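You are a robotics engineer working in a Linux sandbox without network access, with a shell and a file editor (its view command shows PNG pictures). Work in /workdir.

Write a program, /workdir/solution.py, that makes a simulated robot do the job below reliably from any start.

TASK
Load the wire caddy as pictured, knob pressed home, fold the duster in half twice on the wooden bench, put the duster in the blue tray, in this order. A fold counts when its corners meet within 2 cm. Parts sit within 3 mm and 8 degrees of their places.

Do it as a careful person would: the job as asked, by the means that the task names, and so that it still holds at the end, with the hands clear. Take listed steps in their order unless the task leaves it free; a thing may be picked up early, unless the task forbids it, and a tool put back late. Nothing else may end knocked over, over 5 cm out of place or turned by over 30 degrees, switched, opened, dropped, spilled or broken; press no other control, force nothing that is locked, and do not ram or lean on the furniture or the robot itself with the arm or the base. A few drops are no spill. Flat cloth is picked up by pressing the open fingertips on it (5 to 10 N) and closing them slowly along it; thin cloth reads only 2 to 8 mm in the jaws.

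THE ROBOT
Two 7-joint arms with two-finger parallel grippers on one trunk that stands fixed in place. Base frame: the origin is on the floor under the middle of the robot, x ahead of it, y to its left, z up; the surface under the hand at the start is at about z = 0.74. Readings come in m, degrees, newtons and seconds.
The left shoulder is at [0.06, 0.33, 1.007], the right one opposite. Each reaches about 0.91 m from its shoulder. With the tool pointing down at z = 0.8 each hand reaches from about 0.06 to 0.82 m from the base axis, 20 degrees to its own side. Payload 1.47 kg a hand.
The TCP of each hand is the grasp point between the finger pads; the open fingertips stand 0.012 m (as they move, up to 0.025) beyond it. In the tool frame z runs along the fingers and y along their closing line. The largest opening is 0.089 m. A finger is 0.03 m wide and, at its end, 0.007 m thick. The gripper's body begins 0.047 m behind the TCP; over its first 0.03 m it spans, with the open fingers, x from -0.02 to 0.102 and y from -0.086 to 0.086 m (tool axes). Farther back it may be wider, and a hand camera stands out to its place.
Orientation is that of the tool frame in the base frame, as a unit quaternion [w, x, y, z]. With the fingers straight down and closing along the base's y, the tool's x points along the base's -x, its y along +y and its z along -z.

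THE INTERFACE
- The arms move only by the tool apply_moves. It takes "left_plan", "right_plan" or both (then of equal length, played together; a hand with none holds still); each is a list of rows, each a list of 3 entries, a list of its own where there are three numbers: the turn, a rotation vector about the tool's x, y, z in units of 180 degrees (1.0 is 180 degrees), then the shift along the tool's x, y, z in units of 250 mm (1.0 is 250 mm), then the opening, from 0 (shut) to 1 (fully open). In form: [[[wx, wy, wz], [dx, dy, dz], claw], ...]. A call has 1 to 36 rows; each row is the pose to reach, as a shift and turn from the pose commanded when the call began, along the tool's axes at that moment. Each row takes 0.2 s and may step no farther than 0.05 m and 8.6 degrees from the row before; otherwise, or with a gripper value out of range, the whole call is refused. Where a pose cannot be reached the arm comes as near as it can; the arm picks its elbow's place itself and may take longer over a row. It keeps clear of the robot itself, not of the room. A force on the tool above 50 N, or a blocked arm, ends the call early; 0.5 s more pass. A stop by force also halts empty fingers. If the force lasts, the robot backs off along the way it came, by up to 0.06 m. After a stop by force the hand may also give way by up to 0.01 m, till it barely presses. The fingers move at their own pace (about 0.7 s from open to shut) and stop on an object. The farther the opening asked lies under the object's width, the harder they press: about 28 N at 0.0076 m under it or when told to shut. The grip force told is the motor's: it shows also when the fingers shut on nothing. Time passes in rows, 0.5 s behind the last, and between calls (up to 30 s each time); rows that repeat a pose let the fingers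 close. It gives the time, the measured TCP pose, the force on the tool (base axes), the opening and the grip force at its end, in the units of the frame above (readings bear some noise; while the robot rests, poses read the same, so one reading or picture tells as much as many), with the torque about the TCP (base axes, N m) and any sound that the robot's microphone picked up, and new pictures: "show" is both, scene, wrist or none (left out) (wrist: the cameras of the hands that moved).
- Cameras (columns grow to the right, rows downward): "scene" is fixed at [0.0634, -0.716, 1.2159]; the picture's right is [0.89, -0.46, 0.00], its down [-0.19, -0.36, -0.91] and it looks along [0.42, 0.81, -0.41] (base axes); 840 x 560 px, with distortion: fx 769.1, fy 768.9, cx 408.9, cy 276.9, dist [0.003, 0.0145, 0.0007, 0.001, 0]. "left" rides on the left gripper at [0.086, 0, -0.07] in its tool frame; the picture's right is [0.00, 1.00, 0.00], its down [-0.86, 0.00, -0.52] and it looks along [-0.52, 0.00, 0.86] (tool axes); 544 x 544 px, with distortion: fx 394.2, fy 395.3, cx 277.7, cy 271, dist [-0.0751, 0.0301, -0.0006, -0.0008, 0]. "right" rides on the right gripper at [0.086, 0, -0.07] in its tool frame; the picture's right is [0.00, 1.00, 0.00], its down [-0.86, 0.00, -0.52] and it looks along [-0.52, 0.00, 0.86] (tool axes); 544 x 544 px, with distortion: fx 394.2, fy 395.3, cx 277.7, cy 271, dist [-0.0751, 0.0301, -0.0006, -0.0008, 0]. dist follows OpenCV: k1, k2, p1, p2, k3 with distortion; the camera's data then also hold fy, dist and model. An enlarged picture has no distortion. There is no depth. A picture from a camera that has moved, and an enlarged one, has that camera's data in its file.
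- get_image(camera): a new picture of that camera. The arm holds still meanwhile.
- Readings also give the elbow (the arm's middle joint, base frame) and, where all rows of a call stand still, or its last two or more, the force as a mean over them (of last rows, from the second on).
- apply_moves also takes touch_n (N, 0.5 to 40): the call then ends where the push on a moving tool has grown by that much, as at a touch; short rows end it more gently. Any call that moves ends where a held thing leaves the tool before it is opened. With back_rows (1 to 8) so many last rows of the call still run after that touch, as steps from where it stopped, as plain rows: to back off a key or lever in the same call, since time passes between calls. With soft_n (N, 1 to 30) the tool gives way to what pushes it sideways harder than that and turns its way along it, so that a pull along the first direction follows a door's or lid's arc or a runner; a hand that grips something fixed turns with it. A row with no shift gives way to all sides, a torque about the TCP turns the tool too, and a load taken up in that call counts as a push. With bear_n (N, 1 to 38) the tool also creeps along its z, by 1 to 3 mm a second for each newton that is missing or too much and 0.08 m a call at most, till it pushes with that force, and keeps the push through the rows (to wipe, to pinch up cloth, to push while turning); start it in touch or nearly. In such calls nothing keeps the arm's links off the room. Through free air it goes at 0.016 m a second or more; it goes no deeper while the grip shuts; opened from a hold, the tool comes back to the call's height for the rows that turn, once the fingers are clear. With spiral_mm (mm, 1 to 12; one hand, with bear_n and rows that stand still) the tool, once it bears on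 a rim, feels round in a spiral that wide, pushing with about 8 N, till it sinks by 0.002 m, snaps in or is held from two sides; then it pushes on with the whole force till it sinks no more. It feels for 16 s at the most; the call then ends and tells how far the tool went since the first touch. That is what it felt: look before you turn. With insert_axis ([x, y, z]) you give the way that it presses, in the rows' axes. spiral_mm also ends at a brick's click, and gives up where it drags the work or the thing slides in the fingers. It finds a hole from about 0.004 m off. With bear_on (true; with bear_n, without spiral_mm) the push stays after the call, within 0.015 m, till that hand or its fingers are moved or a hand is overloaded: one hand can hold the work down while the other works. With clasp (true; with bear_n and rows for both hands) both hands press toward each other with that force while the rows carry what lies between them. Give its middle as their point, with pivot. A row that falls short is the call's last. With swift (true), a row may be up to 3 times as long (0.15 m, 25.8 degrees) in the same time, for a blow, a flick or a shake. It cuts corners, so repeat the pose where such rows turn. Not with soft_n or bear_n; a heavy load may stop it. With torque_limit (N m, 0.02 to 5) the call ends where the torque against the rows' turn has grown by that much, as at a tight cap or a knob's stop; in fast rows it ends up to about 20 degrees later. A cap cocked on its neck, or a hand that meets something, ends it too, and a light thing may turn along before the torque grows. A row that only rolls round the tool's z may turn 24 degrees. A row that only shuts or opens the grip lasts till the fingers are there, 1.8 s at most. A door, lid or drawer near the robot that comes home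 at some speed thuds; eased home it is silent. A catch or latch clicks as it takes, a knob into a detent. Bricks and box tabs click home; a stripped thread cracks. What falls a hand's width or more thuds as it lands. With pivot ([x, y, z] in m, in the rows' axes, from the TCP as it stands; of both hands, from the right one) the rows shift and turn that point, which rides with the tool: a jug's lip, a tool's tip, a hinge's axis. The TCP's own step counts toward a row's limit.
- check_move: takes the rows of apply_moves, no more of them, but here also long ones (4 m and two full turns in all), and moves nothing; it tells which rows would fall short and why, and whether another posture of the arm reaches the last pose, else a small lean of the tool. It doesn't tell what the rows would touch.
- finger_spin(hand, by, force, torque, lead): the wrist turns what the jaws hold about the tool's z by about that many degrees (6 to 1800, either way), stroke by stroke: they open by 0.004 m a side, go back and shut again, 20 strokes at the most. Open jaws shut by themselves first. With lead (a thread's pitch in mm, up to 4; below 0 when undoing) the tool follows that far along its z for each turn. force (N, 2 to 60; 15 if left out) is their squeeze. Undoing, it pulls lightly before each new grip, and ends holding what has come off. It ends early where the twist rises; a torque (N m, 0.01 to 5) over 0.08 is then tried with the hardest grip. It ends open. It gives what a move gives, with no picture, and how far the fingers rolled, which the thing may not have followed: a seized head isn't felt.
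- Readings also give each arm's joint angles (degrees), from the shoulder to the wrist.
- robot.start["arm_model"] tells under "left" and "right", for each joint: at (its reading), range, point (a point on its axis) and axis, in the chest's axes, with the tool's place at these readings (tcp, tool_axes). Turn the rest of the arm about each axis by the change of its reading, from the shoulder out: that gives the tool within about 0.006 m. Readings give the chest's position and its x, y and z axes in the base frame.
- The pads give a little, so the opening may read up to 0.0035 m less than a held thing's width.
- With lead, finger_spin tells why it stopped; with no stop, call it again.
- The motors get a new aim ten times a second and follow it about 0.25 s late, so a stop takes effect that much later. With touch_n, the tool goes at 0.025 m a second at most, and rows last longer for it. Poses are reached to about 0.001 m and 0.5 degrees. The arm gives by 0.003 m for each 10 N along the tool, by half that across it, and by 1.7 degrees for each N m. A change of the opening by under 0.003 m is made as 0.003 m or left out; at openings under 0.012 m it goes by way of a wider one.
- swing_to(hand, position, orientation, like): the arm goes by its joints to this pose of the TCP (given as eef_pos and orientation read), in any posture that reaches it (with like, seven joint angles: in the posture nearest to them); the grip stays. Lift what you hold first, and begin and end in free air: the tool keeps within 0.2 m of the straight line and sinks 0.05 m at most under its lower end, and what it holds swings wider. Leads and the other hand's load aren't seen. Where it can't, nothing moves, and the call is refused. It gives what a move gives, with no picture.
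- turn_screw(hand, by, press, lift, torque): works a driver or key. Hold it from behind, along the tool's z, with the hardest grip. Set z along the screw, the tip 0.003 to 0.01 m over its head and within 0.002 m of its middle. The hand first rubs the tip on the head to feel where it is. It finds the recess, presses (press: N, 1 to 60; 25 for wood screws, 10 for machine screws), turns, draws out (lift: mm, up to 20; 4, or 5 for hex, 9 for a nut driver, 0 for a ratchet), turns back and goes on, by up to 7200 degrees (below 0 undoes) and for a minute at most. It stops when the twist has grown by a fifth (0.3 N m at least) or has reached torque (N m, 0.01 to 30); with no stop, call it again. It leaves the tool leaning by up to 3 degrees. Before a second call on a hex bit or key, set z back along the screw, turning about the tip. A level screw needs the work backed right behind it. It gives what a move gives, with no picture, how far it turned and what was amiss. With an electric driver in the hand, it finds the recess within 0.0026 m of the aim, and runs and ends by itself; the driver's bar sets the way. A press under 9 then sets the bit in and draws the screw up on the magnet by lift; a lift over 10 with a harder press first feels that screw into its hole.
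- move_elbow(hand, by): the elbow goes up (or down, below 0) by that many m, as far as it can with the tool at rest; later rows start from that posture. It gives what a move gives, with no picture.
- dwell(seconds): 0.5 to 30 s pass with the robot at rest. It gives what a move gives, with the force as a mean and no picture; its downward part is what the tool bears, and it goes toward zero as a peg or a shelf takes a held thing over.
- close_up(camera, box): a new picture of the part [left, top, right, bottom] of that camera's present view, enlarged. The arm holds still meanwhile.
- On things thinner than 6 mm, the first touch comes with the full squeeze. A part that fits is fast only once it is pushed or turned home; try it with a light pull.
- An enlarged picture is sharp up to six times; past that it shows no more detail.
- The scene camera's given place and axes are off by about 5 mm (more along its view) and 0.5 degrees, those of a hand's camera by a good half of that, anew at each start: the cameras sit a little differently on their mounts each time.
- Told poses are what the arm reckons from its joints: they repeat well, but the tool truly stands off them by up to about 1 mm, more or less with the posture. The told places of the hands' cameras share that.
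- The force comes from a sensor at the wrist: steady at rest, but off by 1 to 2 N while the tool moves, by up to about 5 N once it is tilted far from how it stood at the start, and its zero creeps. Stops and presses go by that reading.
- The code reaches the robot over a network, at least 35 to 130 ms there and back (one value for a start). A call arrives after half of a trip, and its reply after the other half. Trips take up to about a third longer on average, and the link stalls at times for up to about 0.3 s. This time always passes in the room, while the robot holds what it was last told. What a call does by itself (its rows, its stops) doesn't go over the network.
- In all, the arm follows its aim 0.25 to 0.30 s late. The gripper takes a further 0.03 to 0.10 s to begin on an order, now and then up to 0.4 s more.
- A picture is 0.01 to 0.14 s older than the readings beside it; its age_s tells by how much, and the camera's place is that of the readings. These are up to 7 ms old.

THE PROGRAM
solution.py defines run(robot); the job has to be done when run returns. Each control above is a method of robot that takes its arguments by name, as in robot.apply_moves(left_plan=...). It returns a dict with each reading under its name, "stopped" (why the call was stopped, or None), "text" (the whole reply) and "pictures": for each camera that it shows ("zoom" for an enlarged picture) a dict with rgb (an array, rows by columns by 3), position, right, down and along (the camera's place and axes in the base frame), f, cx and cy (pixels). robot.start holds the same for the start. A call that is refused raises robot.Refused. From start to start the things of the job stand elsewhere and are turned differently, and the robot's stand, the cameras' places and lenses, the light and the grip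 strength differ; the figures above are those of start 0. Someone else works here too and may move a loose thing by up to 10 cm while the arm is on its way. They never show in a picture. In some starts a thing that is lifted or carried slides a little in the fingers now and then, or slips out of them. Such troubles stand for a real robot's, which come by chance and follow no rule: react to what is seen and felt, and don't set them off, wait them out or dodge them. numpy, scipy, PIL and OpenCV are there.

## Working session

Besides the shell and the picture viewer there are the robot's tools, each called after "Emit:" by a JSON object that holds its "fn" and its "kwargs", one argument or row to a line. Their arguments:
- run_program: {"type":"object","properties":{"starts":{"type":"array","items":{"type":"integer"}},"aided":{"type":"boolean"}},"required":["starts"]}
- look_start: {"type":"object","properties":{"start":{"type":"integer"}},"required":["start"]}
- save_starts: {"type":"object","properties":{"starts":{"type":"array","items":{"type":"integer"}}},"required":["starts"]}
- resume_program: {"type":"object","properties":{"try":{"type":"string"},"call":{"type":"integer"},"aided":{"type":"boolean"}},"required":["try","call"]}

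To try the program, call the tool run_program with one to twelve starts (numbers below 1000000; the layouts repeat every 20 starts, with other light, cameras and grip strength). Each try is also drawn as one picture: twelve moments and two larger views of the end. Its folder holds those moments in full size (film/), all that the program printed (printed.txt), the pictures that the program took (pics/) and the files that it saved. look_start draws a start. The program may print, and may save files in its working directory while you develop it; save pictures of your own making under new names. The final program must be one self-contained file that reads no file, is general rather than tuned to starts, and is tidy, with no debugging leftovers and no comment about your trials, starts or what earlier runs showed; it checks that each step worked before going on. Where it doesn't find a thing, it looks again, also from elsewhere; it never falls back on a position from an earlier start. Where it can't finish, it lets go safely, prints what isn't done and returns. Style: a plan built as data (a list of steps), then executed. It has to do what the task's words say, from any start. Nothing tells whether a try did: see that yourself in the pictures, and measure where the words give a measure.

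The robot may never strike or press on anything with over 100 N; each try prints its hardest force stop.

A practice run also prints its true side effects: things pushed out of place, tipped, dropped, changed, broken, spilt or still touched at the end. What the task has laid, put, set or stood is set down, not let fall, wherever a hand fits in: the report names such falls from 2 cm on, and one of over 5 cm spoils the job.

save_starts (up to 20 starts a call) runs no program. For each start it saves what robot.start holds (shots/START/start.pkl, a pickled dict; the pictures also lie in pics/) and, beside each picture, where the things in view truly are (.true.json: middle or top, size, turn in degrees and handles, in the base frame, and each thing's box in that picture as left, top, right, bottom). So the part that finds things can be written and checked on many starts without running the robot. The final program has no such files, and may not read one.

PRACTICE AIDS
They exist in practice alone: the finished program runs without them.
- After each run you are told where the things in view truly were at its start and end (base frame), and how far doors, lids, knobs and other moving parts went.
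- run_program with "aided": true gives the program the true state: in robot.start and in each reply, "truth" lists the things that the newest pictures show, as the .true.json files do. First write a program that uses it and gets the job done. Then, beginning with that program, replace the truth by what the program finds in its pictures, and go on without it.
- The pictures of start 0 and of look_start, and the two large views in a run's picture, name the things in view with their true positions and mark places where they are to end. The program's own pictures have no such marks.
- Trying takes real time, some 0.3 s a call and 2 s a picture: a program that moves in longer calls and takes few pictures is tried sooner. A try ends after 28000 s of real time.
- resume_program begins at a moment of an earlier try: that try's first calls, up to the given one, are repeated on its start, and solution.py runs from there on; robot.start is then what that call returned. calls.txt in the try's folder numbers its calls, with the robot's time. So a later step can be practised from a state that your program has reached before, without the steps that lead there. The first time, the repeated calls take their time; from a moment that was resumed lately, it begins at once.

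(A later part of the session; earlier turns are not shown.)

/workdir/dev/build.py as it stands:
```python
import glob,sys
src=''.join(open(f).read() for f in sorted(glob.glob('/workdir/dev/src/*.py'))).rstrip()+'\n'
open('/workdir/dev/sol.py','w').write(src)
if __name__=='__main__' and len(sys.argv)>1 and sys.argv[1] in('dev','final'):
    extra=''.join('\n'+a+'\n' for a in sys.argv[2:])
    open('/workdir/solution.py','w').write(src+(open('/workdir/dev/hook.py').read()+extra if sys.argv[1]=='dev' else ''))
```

```bash
cd /workdir/dev; python3 build.py dev; cat src/20_view.py src/30_find.py
```

```text
# ---------------------------------------------------------------- pictures

BENCH_CHROMA = np.array([0.28, 0.0])


def chroma_of(rgb):
    """Warmth and greenness of each pixel; shade changes neither."""
    r, g, b = np.moveaxis(np.log(rgb + 2.0), -1, 0)
    return np.stack([r - b, g - (r + b) / 2], -1)


def white_balance(rgb):
    """Channel gains that give the bench, the commonest brownish thing in view, its usual colour."""
    pixels = cv2.blur(rgb.astype(np.float32), (5, 5))[::4, ::4].reshape(-1, 3)
    pixels = pixels[(pixels[:, 1] > 50) & (pixels[:, 1] < 150)]
    chroma, centre = chroma_of(pixels), BENCH_CHROMA
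    near = np.ones(len(pixels), bool)
    for radius in (0.25, 0.2, 0.12, 0.08, 0.06):
        closer = length(chroma - centre) < radius
        if closer.sum() > 50:
            near, centre = closer, np.median(chroma[closer], 0)
    warm, green = BENCH_CHROMA - centre
    gain = np.exp([warm / 2, green, -warm / 2])
    return (gain * 88 / np.median(pixels[near, 1] * gain[1])).astype(np.float32)


def sample(image, uv):
    flat = np.asarray(uv, np.float32).reshape(-1, uv.shape[-2], 2)
    values = cv2.remap(image, flat[..., 0], flat[..., 1], cv2.INTER_LINEAR, borderValue=0)
    return values.reshape(uv.shape[:-1] + image.shape[2:])


class View:
    """A hand camera's picture, with the camera's place and the fingers masked out."""

    def __init__(self, picture, tool, mount, width, gain, board=None):
        self.tool, self.camera, self.board = tool, tool * mount, board
        self.focal = np.array([picture["f"], picture["fy"]])
        self.centre = np.array([picture["cx"], picture["cy"]])
        self.distortion = np.array(picture["dist"], float)
        self.rgb = cv2.GaussianBlur(picture["rgb"].astype(np.float32) * gain, (0, 0), 0.7)
        smooth = cv2.GaussianBlur(self.rgb, (0, 0), 1.0)
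        self.hue, self.saturation, self.value = cv2.split(cv2.cvtColor(smooth, cv2.COLOR_RGB2HSV))
        self.warmth, self.greenness = np.moveaxis(chroma_of(smooth), -1, 0)
        relative = np.log(smooth + 15)
        across, down = (cv2.Sobel(relative, cv2.CV_32F, *order) / 8 for order in ((1, 0), (0, 1)))
        self.grain = np.dstack([(across ** 2 - down ** 2).sum(2), (2 * across * down).sum(2)])
        self.free = np.zeros(self.hue.shape, np.float32)
        self.free[4:-4, 4:-4] = 1
        if width is not None:
            for low, high in finger_boxes(width):
                self.hide(tool.out(box_corners(np.subtract(low, 0.0008), np.add(high, 0.0008))))

    def hide(self, points):
        cv2.fillConvexPoly(self.free, cv2.convexHull(np.int32(self.project(points))), 0)

    def project(self, points):
        local = self.camera.into(points)
        xy = np.clip(local[..., :2] / np.maximum(local[..., 2:], 1e-3), -1.5, 1.5)
        x, y, r = xy[..., 0], xy[..., 1], (xy ** 2).sum(-1)
        k1, k2, p1, p2, k3 = self.distortion
        radial = 1 + r * (k1 + r * (k2 + r * k3))
        return self.centre + self.focal * np.stack([x * radial + 2 * p1 * x * y + p2 * (r + 2 * x * x),
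                                                    y * radial + 2 * p2 * x * y + p1 * (r + 2 * y * y)], -1)

    def on_plane(self, uv, z):
        """Where the rays through these pixels meet the level plane at height z."""
        flat = ((np.asarray(uv, float) - self.centre) / self.focal).reshape(-1, 1, 2)
        xy = cv2.undistortPoints(flat, np.eye(3), self.distortion).reshape(np.shape(uv))
        rays = np.concatenate([xy, np.ones_like(xy[..., :1])], -1) @ self.camera.axes.T
        return self.camera.at + rays * (z - self.camera.at[2]) / np.minimum(rays[..., 2:], -1e-3)

    def sees(self, points):
        """Which points are in the picture, and behind neither the fingers nor the board's edge."""
        seen = sample(self.free, self.project(points)) > 0.5
        if self.board is None:
            return seen
        eye, points = self.board.into(self.camera.at), self.board.into(points)
        crossing = eye + (points - eye) * eye[2] / (eye[2] - points[:, 2:])
        return seen & ((points[:, 2] > -0.002) | np.any(abs(crossing[:, :2]) > BOARD_HALF, 1))

    def coloured(self, hue, spread, saturation, value=25):
        return ((abs(wrap(self.hue - hue)) < spread) & (self.saturation > saturation) & (self.value > value))


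class Map:
    """A square piece of a level plane as one view shows it; rows run along x, columns along y."""

    def __init__(self, view, middle, half, z, cell):
        self.cell, self.z = cell, z
        self.origin = np.array(middle[:2]) - half
        steps = np.arange(0, 2 * half, cell)
        self.points = np.stack(np.broadcast_arrays(self.origin[0] + steps[:, None], self.origin[1] + steps, z), -1)
        self.uv = view.project(self.points)
        self.seen = sample(view.free, self.uv) > 0.5

    def of(self, image):
        return sample(image.astype(np.float32), self.uv) * self.seen

    def disc(self, radius):
        size = 2 * int(round(radius / self.cell)) + 1
        return cv2.getStructuringElement(cv2.MORPH_ELLIPSE, (size, size))

    def patches(self, mask, thinnest=0.0, gaps=0.0):
        """The outlines of the mask's connected patches, as xy points, the largest first."""
        mask = cv2.morphologyEx(np.uint8(mask), cv2.MORPH_CLOSE, self.disc(gaps / 2))
        mask = cv2.morphologyEx(mask, cv2.MORPH_OPEN, self.disc(thinnest / 2))
        found = cv2.findContours(mask, cv2.RETR_EXTERNAL, cv2.CHAIN_APPROX_NONE)[0]
        return [self.origin + outline[:, 0, ::-1] * self.cell
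                for outline in sorted(found, key=cv2.contourArea, reverse=True) if len(outline) > 8]


def area_of(outline):
    return cv2.contourArea(np.float32(outline))


def rectangle_of(outline):
    """Middle, heading of the long side, and (long, short) size of the smallest rectangle round xy points."""
    middle, size, angle = cv2.minAreaRect(np.float32(outline * 1000))
    return np.array(middle) / 1000, angle + 90 * (size[1] > size[0]), np.array(sorted(size)[::-1]) / 1000


# ---------------------------------------------------------------- fitting known shapes to edges
# A shape is a function of the eye's place in the shape's own frame. It gives the edges that
# show from there, as an array of (point, direction) pairs.

def line_edge(start, end, count):
    start, end = np.array(start, float), np.array(end, float)
    return np.stack([np.linspace(start, end, count), np.tile(unit(end - start), (count, 1))], 1)


def ring_edge(centre, radius, count):
    angles = np.arange(count) * 2 * np.pi / count
    spokes = np.stack([np.cos(angles), np.sin(angles), 0 * angles], 1)
    return np.stack([centre + radius * spokes, np.cross(Z, spokes)], 1)


def hole_edge(centre, radius):
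    return ring_edge(centre, radius, 14) * [[1], [-1]]


def rim_edge(z, radius, count, eye, whole):
    """A drum's rim: all of it, or the arc on the eye's side."""
    ring = ring_edge(Z * z, radius, count)
    return ring if whole else ring[ring[:, 0, :2] @ eye[:2] > radius ** 2]


def flank_edges(centre, radius, low, high, count, eye):
    side = unit(np.cross(Z, eye - centre)) * radius
    return [line_edge(centre + side + Z * high, centre + side + Z * low, count),
            line_edge(centre - side + Z * low, centre - side + Z * high, count)]


def face_edges(half, z, counts, margin):
    (x, y), (nx, ny) = half[:2], counts
    return [line_edge((s * (margin - x), -s * y, z), (s * (x - margin), -s * y, z), nx) for s in (1, -1)] + \
           [line_edge((s * x, s * (margin - y), z), (s * x, s * (y - margin), z), ny) for s in (1, -1)]


def reel_shape(eye):
    edges = []
    for z in (REEL_HEIGHT / 2, -REEL_HEIGHT / 2):
        facing = eye[2] / z > 1
        edges.append(rim_edge(z, REEL_RADIUS, 48 if facing else 36, eye, facing))
        if facing:
            edges.append(hole_edge(Z * z, 0.0045))
    return np.concatenate(edges)


def knob_shape(eye):
    half, bevel = KNOB_HEIGHT / 2, 0.0014
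    edges = flank_edges(np.zeros(3), KNOB_RADIUS, 0.002 - half, half - 0.003, 6, eye)
    edges.append(rim_edge(-half, KNOB_RADIUS, 28, eye, eye[2] < -half))
    flat = ring_edge(Z * half, KNOB_RADIUS - bevel, 28)
    if unit(eye)[2] > 0.6:
        edges.append(flat)
    elif eye[2] > half:
        edges += [flat[flat[:, 0, :2] @ eye[:2] < 0], rim_edge(half - bevel, KNOB_RADIUS, 28, eye, False)]
    else:
        edges.append(rim_edge(half - bevel, KNOB_RADIUS, 28, eye, False))
    if unit(eye)[2] < -0.3:
        edges.append(hole_edge(Z * -half, 0.0038))
    return np.concatenate(edges)


def bar_shape(eye):
    holes = [hole_edge(point((k * POST_PITCH, 0), BAR_HALF[2]), 0.0044) for k in (-1, 0, 1)]
    return np.concatenate(face_edges(BAR_HALF, BAR_HALF[2], (24, 6), 0.003) + holes)


def caddy_shape(eye):
    edges = face_edges(CADDY_HALF, CADDY_DECK, (24, 10), 0.006)
    for post, top in POST_TOPS.items():
        edges += flank_edges(X * post * POST_PITCH, POST_RADIUS, CADDY_DECK + 0.015, top - 0.006, 10, eye)
    return np.concatenate(edges)


def finger_shape(eye):
    """The open fingers' outline, about the camera's nominal place."""
    y = FULL_WIDTH / 2
    edges = np.concatenate([line_edge((0.011, y, 0.01012), (-0.010, y, 0.01012), 12),
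                            line_edge((-0.01396, y, 0.007), (-0.01396, y, -0.028), 18),
                            line_edge((0.01339, y + 0.0065, 0.01245), (0.01339, y + 0.0035, 0.01245), 3),
                            line_edge((0.01339, y + 0.0092, 0.0005), (0.01339, y + 0.0092, 0.0105), 6),
                            line_edge((0.01339, y + 0.01019, -0.019), (0.01339, y + 0.01019, -0.006), 7)])
    return np.concatenate([edges, edges * [[1, -1, 1], [-1, 1, -1]]]) - [CAMERA_AT, np.zeros(3)]


def edges_in(view, shape, pose):
    """A shape's edge points that the view shows: own coordinates, pixels and normals."""
    edges = shape(pose.into(view.camera.at))
    uv = view.project(pose.out(edges[:, 0]))
    along = unit(view.project(pose.out(edges[:, 0] + 1e-4 * edges[:, 1])) - uv)
    seen = view.sees(pose.out(edges[:, 0]))
    return edges[seen, 0], uv[seen], along[seen, ::-1] * [-1, 1], seen.mean()


def edge_match(view, uv, normals):
    """From 0 to 1: how well the picture's edges run through these pixels, square to the normals."""
    doubled = np.stack([normals[:, 0] ** 2 - normals[:, 1] ** 2, 2 * normals[:, 0] * normals[:, 1]], -1)
    grain = sample(view.grain, uv)
    strength = np.sqrt(length(grain))
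    aligned = np.maximum((unit(grain) * doubled).sum(-1), 0) ** 4
    return (aligned * strength / (strength + 0.025)).mean(-1)


def rate(view, shape, pose):
    _, uv, normals, share = edges_in(view, shape, pose)
    return edge_match(view, uv, normals) * min(1.0, share / 0.7) if len(uv) > 10 else 0.0


def slide_onto_edges(view, shape, pose, reach):
    """The pose shifted level by up to reach to where the edges match best, with its rating."""
    _, uv, normals, share = edges_in(view, shape, pose)
    if len(uv) <= 10:
        return 0.0, pose
    pixels = reach * view.focal[0] / length(pose.at - view.camera.at)
    steps = np.arange(-pixels, pixels + 1, 1.5)
    shifts = np.stack(np.meshgrid(steps, steps), -1).reshape(-1, 1, 2)
    match = edge_match(view, uv + shifts, normals)
    best = view.on_plane(view.project(pose.at) + shifts[match.argmax(), 0], pose.at[2])
    return match.max() * min(1.0, share / 0.7), Pose(best, pose.axes)


def edge_offsets(view, uv, normals, reach):
    """How far along each normal the strongest edge lies, and how much it can be trusted."""
    steps = np.arange(-reach, reach + 0.01, 0.25)
    line = uv[:, None] + normals[:, None] * steps[:, None]
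    ahead, behind = (sample(view.rgb, line + side * normals[:, None]) for side in (0.75, -0.75))
    slope = length(ahead - behind) * (sample(view.free, line) > 0.9)
    peak = (slope * (1 - 0.4 * (steps / reach) ** 2)).argmax(1)
    top = slope[np.arange(len(uv)), peak]
    weight = np.maximum(slope - 0.6 * top[:, None], 0) * (abs(steps - steps[peak, None]) < 1.6)
    return (weight * steps).sum(1) / (weight.sum(1) + 1e-9), top ** 2 / (top ** 2 + 25)


def fit_shape(views, shape, pose, shift_sigma, turn_sigma, frame=np.eye(3), reaches=(5, 4, 3, 2.5, 2.5)):
    """The pose that lays the shape on the views' edges, held to the given one by sigmas along the frame's axes."""
    sigma = np.r_[shift_sigma, turn_sigma, 0.4]

    def changed(state):
        change = state * sigma
        return Pose(pose.at + frame @ change[:3], turn(frame @ change[3:6]) @ pose.axes)

    state = np.zeros(7)
    for reach in reaches:
        now, slopes, offsets, trusts = changed(state), [], [], []
        for view in views:
            own, uv, normals, _ = edges_in(view, shape, now)
            if len(uv) < 5:
                continue
            offset, trust = edge_offsets(view, uv, normals, reach)
            columns = [((view.project(changed(state + 0.01 * step).out(own)) - uv) * normals).sum(1) / 0.01
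                       for step in np.eye(7)[:6]]
            slopes.append(np.stack(columns + [np.full(len(uv), sigma[6])], 1))
            offsets.append(offset - state[6] * sigma[6])
            trusts.append(trust)
        if not slopes:
            break
        slope, offset, trust = map(np.concatenate, (slopes, offsets, trusts))
        step = np.zeros(7)
        for scale in (reach / 2, reach / 4, 0.6):
            weighted = slope.T * trust / (1 + ((offset - slope @ step) / scale) ** 2) / 0.8 ** 2
            step = np.linalg.solve(weighted @ slope + np.eye(7), weighted @ offset - state)
        state = state + step
    return changed(state)


def find_mount(pictures):
    """The camera's true place on the gripper, from how it shows the open fingers."""
    nominal = Pose(CAMERA_AT, CAMERA_AXES)
    brightest = np.max([picture["rgb"].max(2) for picture in pictures], 0)
    view = View(dict(pictures[0], rgb=np.dstack([brightest] * 3)), Pose(np.zeros(3)), nominal, None, 1.0)
    shifts = np.stack(np.meshgrid(*[np.arange(-36, 37, 2.0)] * 2), -1).reshape(-1, 1, 2)
    best, seed = -1, None
    for depth in np.arange(-0.009, 0.0091, 0.0015):
        pose = Pose(CAMERA_AT + CAMERA_AXES[:, 2] * depth)
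        _, uv, normals, _ = edges_in(view, finger_shape, pose)
        outside, inside = (sample(view.value, uv + shifts + side * normals) for side in (2.5, -2.5))
        contrast = np.clip((outside - inside) / (inside + 10), 0, 0.6).mean(1)
        if contrast.max() > best:
            distance = nominal.into(pose.out(finger_shape(None)[:, 0]))[:, 2].mean()
            best = contrast.max()
            seed = pose.moved(CAMERA_AXES[:, :2] @ (shifts[contrast.argmax(), 0] * distance / view.focal))
    fingers = fit_shape([view], finger_shape, seed, [0.003] * 3, [0.15] * 3)
    return Pose(CAMERA_AT) * fingers.inverse() * nominal


# ---------------------------------------------------------------- finding the rigid things

COLOURS = {"red": (2, 9, 0.35), "orange": (21, 9, 0.50), "yellow": (48, 12, 0.52), "green": (135, 25, 0.22),
           "blue": (221, 14, 0.42), "purple": (284, 20, 0.22), "duster": (53, 14.5, 0.40)}
LEVEL = [0.1, 0.1]
FLIP = Pose(np.zeros(3), turn(X * 180))


def painted(view, colour, loosely=False):
    if colour == "black" and loosely:
        return (view.saturation < 0.35) & (view.value < 190)
    if colour == "black":
        neutral = (abs(view.warmth - 0.05) < 0.1) & (abs(view.greenness) < 0.07) & (view.value < 130)
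        return neutral | (view.value < 48) & (view.saturation < 0.35) & (view.warmth > -0.1)
    if colour == "white":
        return (view.saturation < 0.24) & (view.value > 105)
    if colour == "wood":
        return view.coloured(34, 9, 0.28, 135) & (view.saturation < 0.52)
    hue, spread, saturation = COLOURS[colour]
    return view.coloured(hue, 1.3 * spread, 0.55 * saturation, 12) if loosely else view.coloured(hue, spread, saturation)


def share_painted(view, colour, points, loosely=True):
    """The share of those of the points in sight that show this colour."""
    points = points[view.sees(points)]
    return sample(np.float32(painted(view, colour, loosely)), view.project(points)).mean() if len(points) else 0.0


def find_caddy(view, middle):
    """The caddy's frame: on the board, x toward its red end."""
    plan = Map(view, middle, 0.4, BOARD_Z + CADDY_DECK, 0.0015)
    for outline in plan.patches(plan.of(painted(view, "wood")) > 0.5, thinnest=0.022, gaps=0.010)[:5]:
        centre, angle, size = rectangle_of(outline)
        if not (0.15 < size[0] < 0.25 and 0.045 < size[1] < 0.10):
            continue
        seeds = [slide_onto_edges(view, caddy_shape, Pose(point(centre, BOARD_Z), turn(Z * (angle + k))), 0.03)
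                 for k in (-4, -2, 0, 2, 4)]
        caddy = fit_shape([view], caddy_shape, max(seeds, key=lambda seed: seed[0])[1],
                          [0.01, 0.01, 0.002], LEVEL + [3])
        stripe = np.linspace((0.0955, -0.025, CADDY_DECK), (0.0955, 0.025, CADDY_DECK), 12)
        for end in (caddy, caddy * Pose(np.zeros(3), turn(Z * 180))):
            if share_painted(view, "red", end.out(stripe)) > 0.4 and rate(view, caddy_shape, end) > 0.45:
                return end.at_height(BOARD_Z)
    return None


class Jig:
    """The board with the caddy in its brackets."""

    def __init__(self, caddy):
        self.caddy = caddy
        self.board = caddy * Pose(BOARD_FROM_CADDY)
        self.posts = np.concatenate([self.on_post(post, np.arange(top, CADDY_DECK, -0.005))
                                     for post, top in POST_TOPS.items()])
        self.edge = self.board.out(np.concatenate(face_edges(BOARD_HALF, -0.0025, (50, 50), 0))[:, 0])

    def on_post(self, post, height):
        return self.caddy.out(X * post * POST_PITCH + np.multiply.outer(height, Z))

    def floor(self, at, margin=0.0):
        """The height of what lies under these points."""
        def over(frame, half):
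            return np.all(abs(frame.into(at)[..., :2]) < half + margin, -1)

        return np.select([over(self.caddy, CADDY_HALF), over(self.board, BOARD_HALF)],
                         [BOARD_Z + CADDY_DECK, BOARD_Z], BENCH_Z)

    def unrest(self, points):
        """How far a thing with these surface points floats over the floor or sinks into it."""
        sunk = (self.floor(points, -0.003) - points[:, 2]).max()
        afloat = (points[:, 2] - self.floor(points, 0.003)).min()
        unpropped = points[:, 2].min() - self.floor(points.mean(0), 0.001)
        return max(sunk, afloat, unpropped, 0.0)


class Drum:
    """A reel. Its frame has z along the bore, toward the end that goes on top."""

    headings, rolls = range(0, 180, 20), [0]

    def __init__(self, colour, shape, radius, height, good):
        self.colour, self.shape, self.radius, self.height, self.good = colour, shape, radius, height, good
        self.width = 2 * radius
        self.cloud = np.concatenate([ring_edge(Z * z, share * radius, 24)[:, 0]
                                     for z, share in ((height / 2, 1), (height / 2, 0.5), (0, 1), (-height / 2, 1))])
        self.skin = np.concatenate([ring_edge(Z * z, 0.65 * radius, 12)[:, 0] for z in (0.4 * height, 0)])

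    def spots(self, view, middle, half):
        """Places where a patch of the right colour and size lies, the likeliest first."""
        plan = Map(view, middle, half + 2 * self.radius, BENCH_Z + self.height, self.radius / 11)
        inner = np.pad(plan.disc(0.85 * self.radius), 13)
        outer = plan.disc(2 * self.radius) - np.pad(plan.disc(1.55 * self.radius), 5)
        kernel = inner / inner.sum() - 0.6 * outer / outer.sum()
        mask = painted(view, self.colour)
        match = cv2.filter2D(plan.of(mask), -1, kernel) * (length(plan.points[..., :2] - middle[:2]) < half)
        peaks = (match > 0.42) & (match == ndimage.maximum_filter(match, 15))
        order = np.argsort(-match[peaks])
        found = []
        pixels = np.argwhere(mask)[:, ::-1]
        for spot in plan.points[peaks][order][:8]:
            uv, reach = view.project(spot), 1.4 * self.radius * view.focal[0] / length(spot - view.camera.at)
            for _ in range(3):
                uv = np.vstack([pixels[length(pixels - uv) < reach], uv]).mean(0)
            spot = view.on_plane(uv, plan.z)
            if all(length(spot - other) > self.radius for other in found):
                found.append(spot)
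        return found[:4]

    def guesses(self, view, spot, jig):
        """The ways it may rest there, in three groups: standing or on a post, leaning, lying."""
        def at_height(z, axes):
            return Pose(view.on_plane(view.project(spot), z), axes)

        floors = {float(jig.floor(spot, margin)) for margin in (-0.025, 0, 0.025)}
        levels = [max(floors) + level * REEL_HEIGHT for level in (1, 2) if max(floors) > BOARD_Z]
        rise = self.radius * np.sin(np.radians(24)) + self.height / 2 * np.cos(np.radians(24))
        return ([at_height(floor + self.height / 2, np.eye(3)) for floor in list(floors) + levels],
                [at_height(min(floors) + rise, turn(toward(angle) * 24)) for angle in range(0, 360, 45)],
                [at_height(floor + self.radius, turn(toward(angle) * 90))
                 for angle in self.headings for floor in floors])

    def refine(self, view, guess):
        lean = 1.5 if guess.tilt < 1 else 8
        return fit_shape([view], self.shape, guess, [0.004, 0.004, 0.0012], [lean, lean, 8])

    def misfit(self, view, pose):
        """How much of its colour shows just outside the silhouette that it would have in this pose."""
        hull = cv2.convexHull(np.float32(view.project(pose.out(self.cloud))))[:, 0]
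        halo = hull + 3 * unit(hull - view.project(pose.at))
        return sample(np.float32(painted(view, self.colour)), halo).mean() if self.colour != "black" else 0.0

    def find(self, view, middle, half, jig, earlier=()):
        """Its pose in the view. Earlier pairs of a view and a pose help to tell how it rests."""
        def merit(pose):
            return (rate(view, self.shape, pose) - 0.5 * self.misfit(view, pose) - 0.03 * (5 < pose.tilt < 80)
                    + sum(0.5 * slide_onto_edges(other, self.shape, pose, 0.0015)[0] for other, _ in earlier)
                    - min(0.1, 30 * max(0, jig.unrest(pose.out(self.cloud)) - 0.0015)))

        for spot in self.spots(view, middle, half):
            seeds = [pose for _, pose in earlier if length(pose.at - spot) < 0.04]
            for guesses, count in zip(self.guesses(view, spot, jig), (5, 3, 4)):
                slid = [slide_onto_edges(view, self.shape, guess, 0.004 + self.radius / 4) for guess in guesses]
                seeds += [pose for _, pose in sorted(slid, key=lambda seed: -seed[0])[:count]]
            best = max((self.refine(view, pose) for pose in seeds), key=merit)
            if self.shows(view, best):
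                return self.top_up(view, best)
        return None

    def top_up(self, view, pose):
        return pose if pose.tilt < 90 else pose * FLIP

    def shows(self, view, pose):
        return rate(view, self.shape, pose) > self.good and share_painted(view, self.colour, pose.out(self.skin)) > 0.55


class Knob(Drum):
    """The knob. It is about as long as it is wide, so its shading has to tell how it rests."""

    headings, rolls = range(0, 360, 20), [0, 90, 180, 270]

    def misfit(self, view, pose):
        """Also counts how uneven the shade is where it should be even: on its end, and along its flank."""
        eye = unit(pose.into(view.camera.at))
        spokes = ring_edge(np.zeros(3), 1, 24)[:, 0]
        patches = [(spoke * self.radius + np.outer(np.linspace(-0.0065, 0.0055, 7), Z), spoke @ eye)
                   for spoke in spokes if spoke @ eye > 0.25]
        if abs(eye[2]) > 0.25:
            end = np.concatenate([spokes * 0.0055, spokes * 0.0075]) + Z * np.sign(eye[2]) * self.height / 2
            patches.append((end, 7 * abs(eye[2])))
        shade, own = np.log(view.value + 15), np.float32(painted(view, self.colour, True))
        uneven, weights = [0.0], [1e-6]
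        for points, weight in patches:
            uv = view.project(pose.out(points))
            shown = view.sees(pose.out(points)) & (sample(own, uv) > 0.5)
            if shown.sum() > 3:
                uneven.append(sample(shade, uv)[shown].std())
                weights.append(weight * shown.mean())
        return super().misfit(view, pose) + 9 * np.average(uneven, weights=weights)

    def top_up(self, view, pose):
        """The same pose with z toward the end without a hole."""
        facing = pose if pose.into(view.camera.at)[2] > 0 else pose * FLIP
        rings = (facing.out(ring_edge(Z * self.height / 2, radius, 12)[:, 0]) for radius in (0.002, 0.0065))
        middle, rim = (np.median(sample(view.value, view.project(ring))) for ring in rings)
        return facing * FLIP if middle < 0.75 * rim else facing


class Bar:
    """The top bar. Its frame has x along it and z along its holes."""

    colour, shape, good, rolls = "white", staticmethod(bar_shape), 0.45, [0]
    width, height = 2 * BAR_HALF[1], 2 * BAR_HALF[2]
    cloud = np.array([[x, y, z] for x in np.linspace(-1, 1, 33) for y in (-1, 0, 1) for z in (-1, 1)]) * BAR_HALF
    skin = np.array([[x, 0, BAR_HALF[2]] for x in (-0.05, -0.04, -0.03, -0.02, 0.02, 0.03, 0.04, 0.05)])
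    shows = Drum.shows

    def find(self, view, middle, half, jig, earlier=()):
        plan = Map(view, middle, half + 0.09, BOARD_Z + self.height, 0.001)
        light = plan.of(painted(view, "white") * view.value)
        for outline in [patch for level in (175, 150, 120) for patch in plan.patches(light > level, 0.010, 0.012)[:8]]:
            centre, angle, size = rectangle_of(outline)
            if not (0.09 < size[0] < 0.19 and 0.015 < size[1] < 0.04):
                continue
            poses = []
            for floor, slope in ((BOARD_Z, 0), (BENCH_Z, 0), (BOARD_Z - 0.002, 6), (BOARD_Z - 0.002, -6)):
                top = view.on_plane(view.project(point(centre, plan.z)), floor + self.height)
                guess = Pose(top - Z * BAR_HALF[2], turn(Z * angle) @ turn(Y * slope))
                guess = slide_onto_edges(view, bar_shape, guess, 0.008 + abs(0.16 - size[0]) / 2)[1]
                poses.append(fit_shape([view], bar_shape, guess, [0.004, 0.004, 0.002], [1, 1 + abs(slope) / 2, 3],
                                       guess.axes))
            best = max(poses, key=lambda pose: rate(view, bar_shape, pose) + 0.02 * (pose.tilt < 2)
                       + sum(0.5 * slide_onto_edges(other, bar_shape, pose, 0.0015)[0] for other, _ in earlier))
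            if self.shows(view, best):
                return best
        return None


PARTS = {colour + " reel": Drum(colour, reel_shape, REEL_RADIUS, REEL_HEIGHT, 0.42)
         for colour in ("red", "black", "blue", "yellow", "green", "orange")}
PARTS["top bar"] = Bar()
PARTS["knob"] = Knob("purple", knob_shape, KNOB_RADIUS, KNOB_HEIGHT, 0.35)
```

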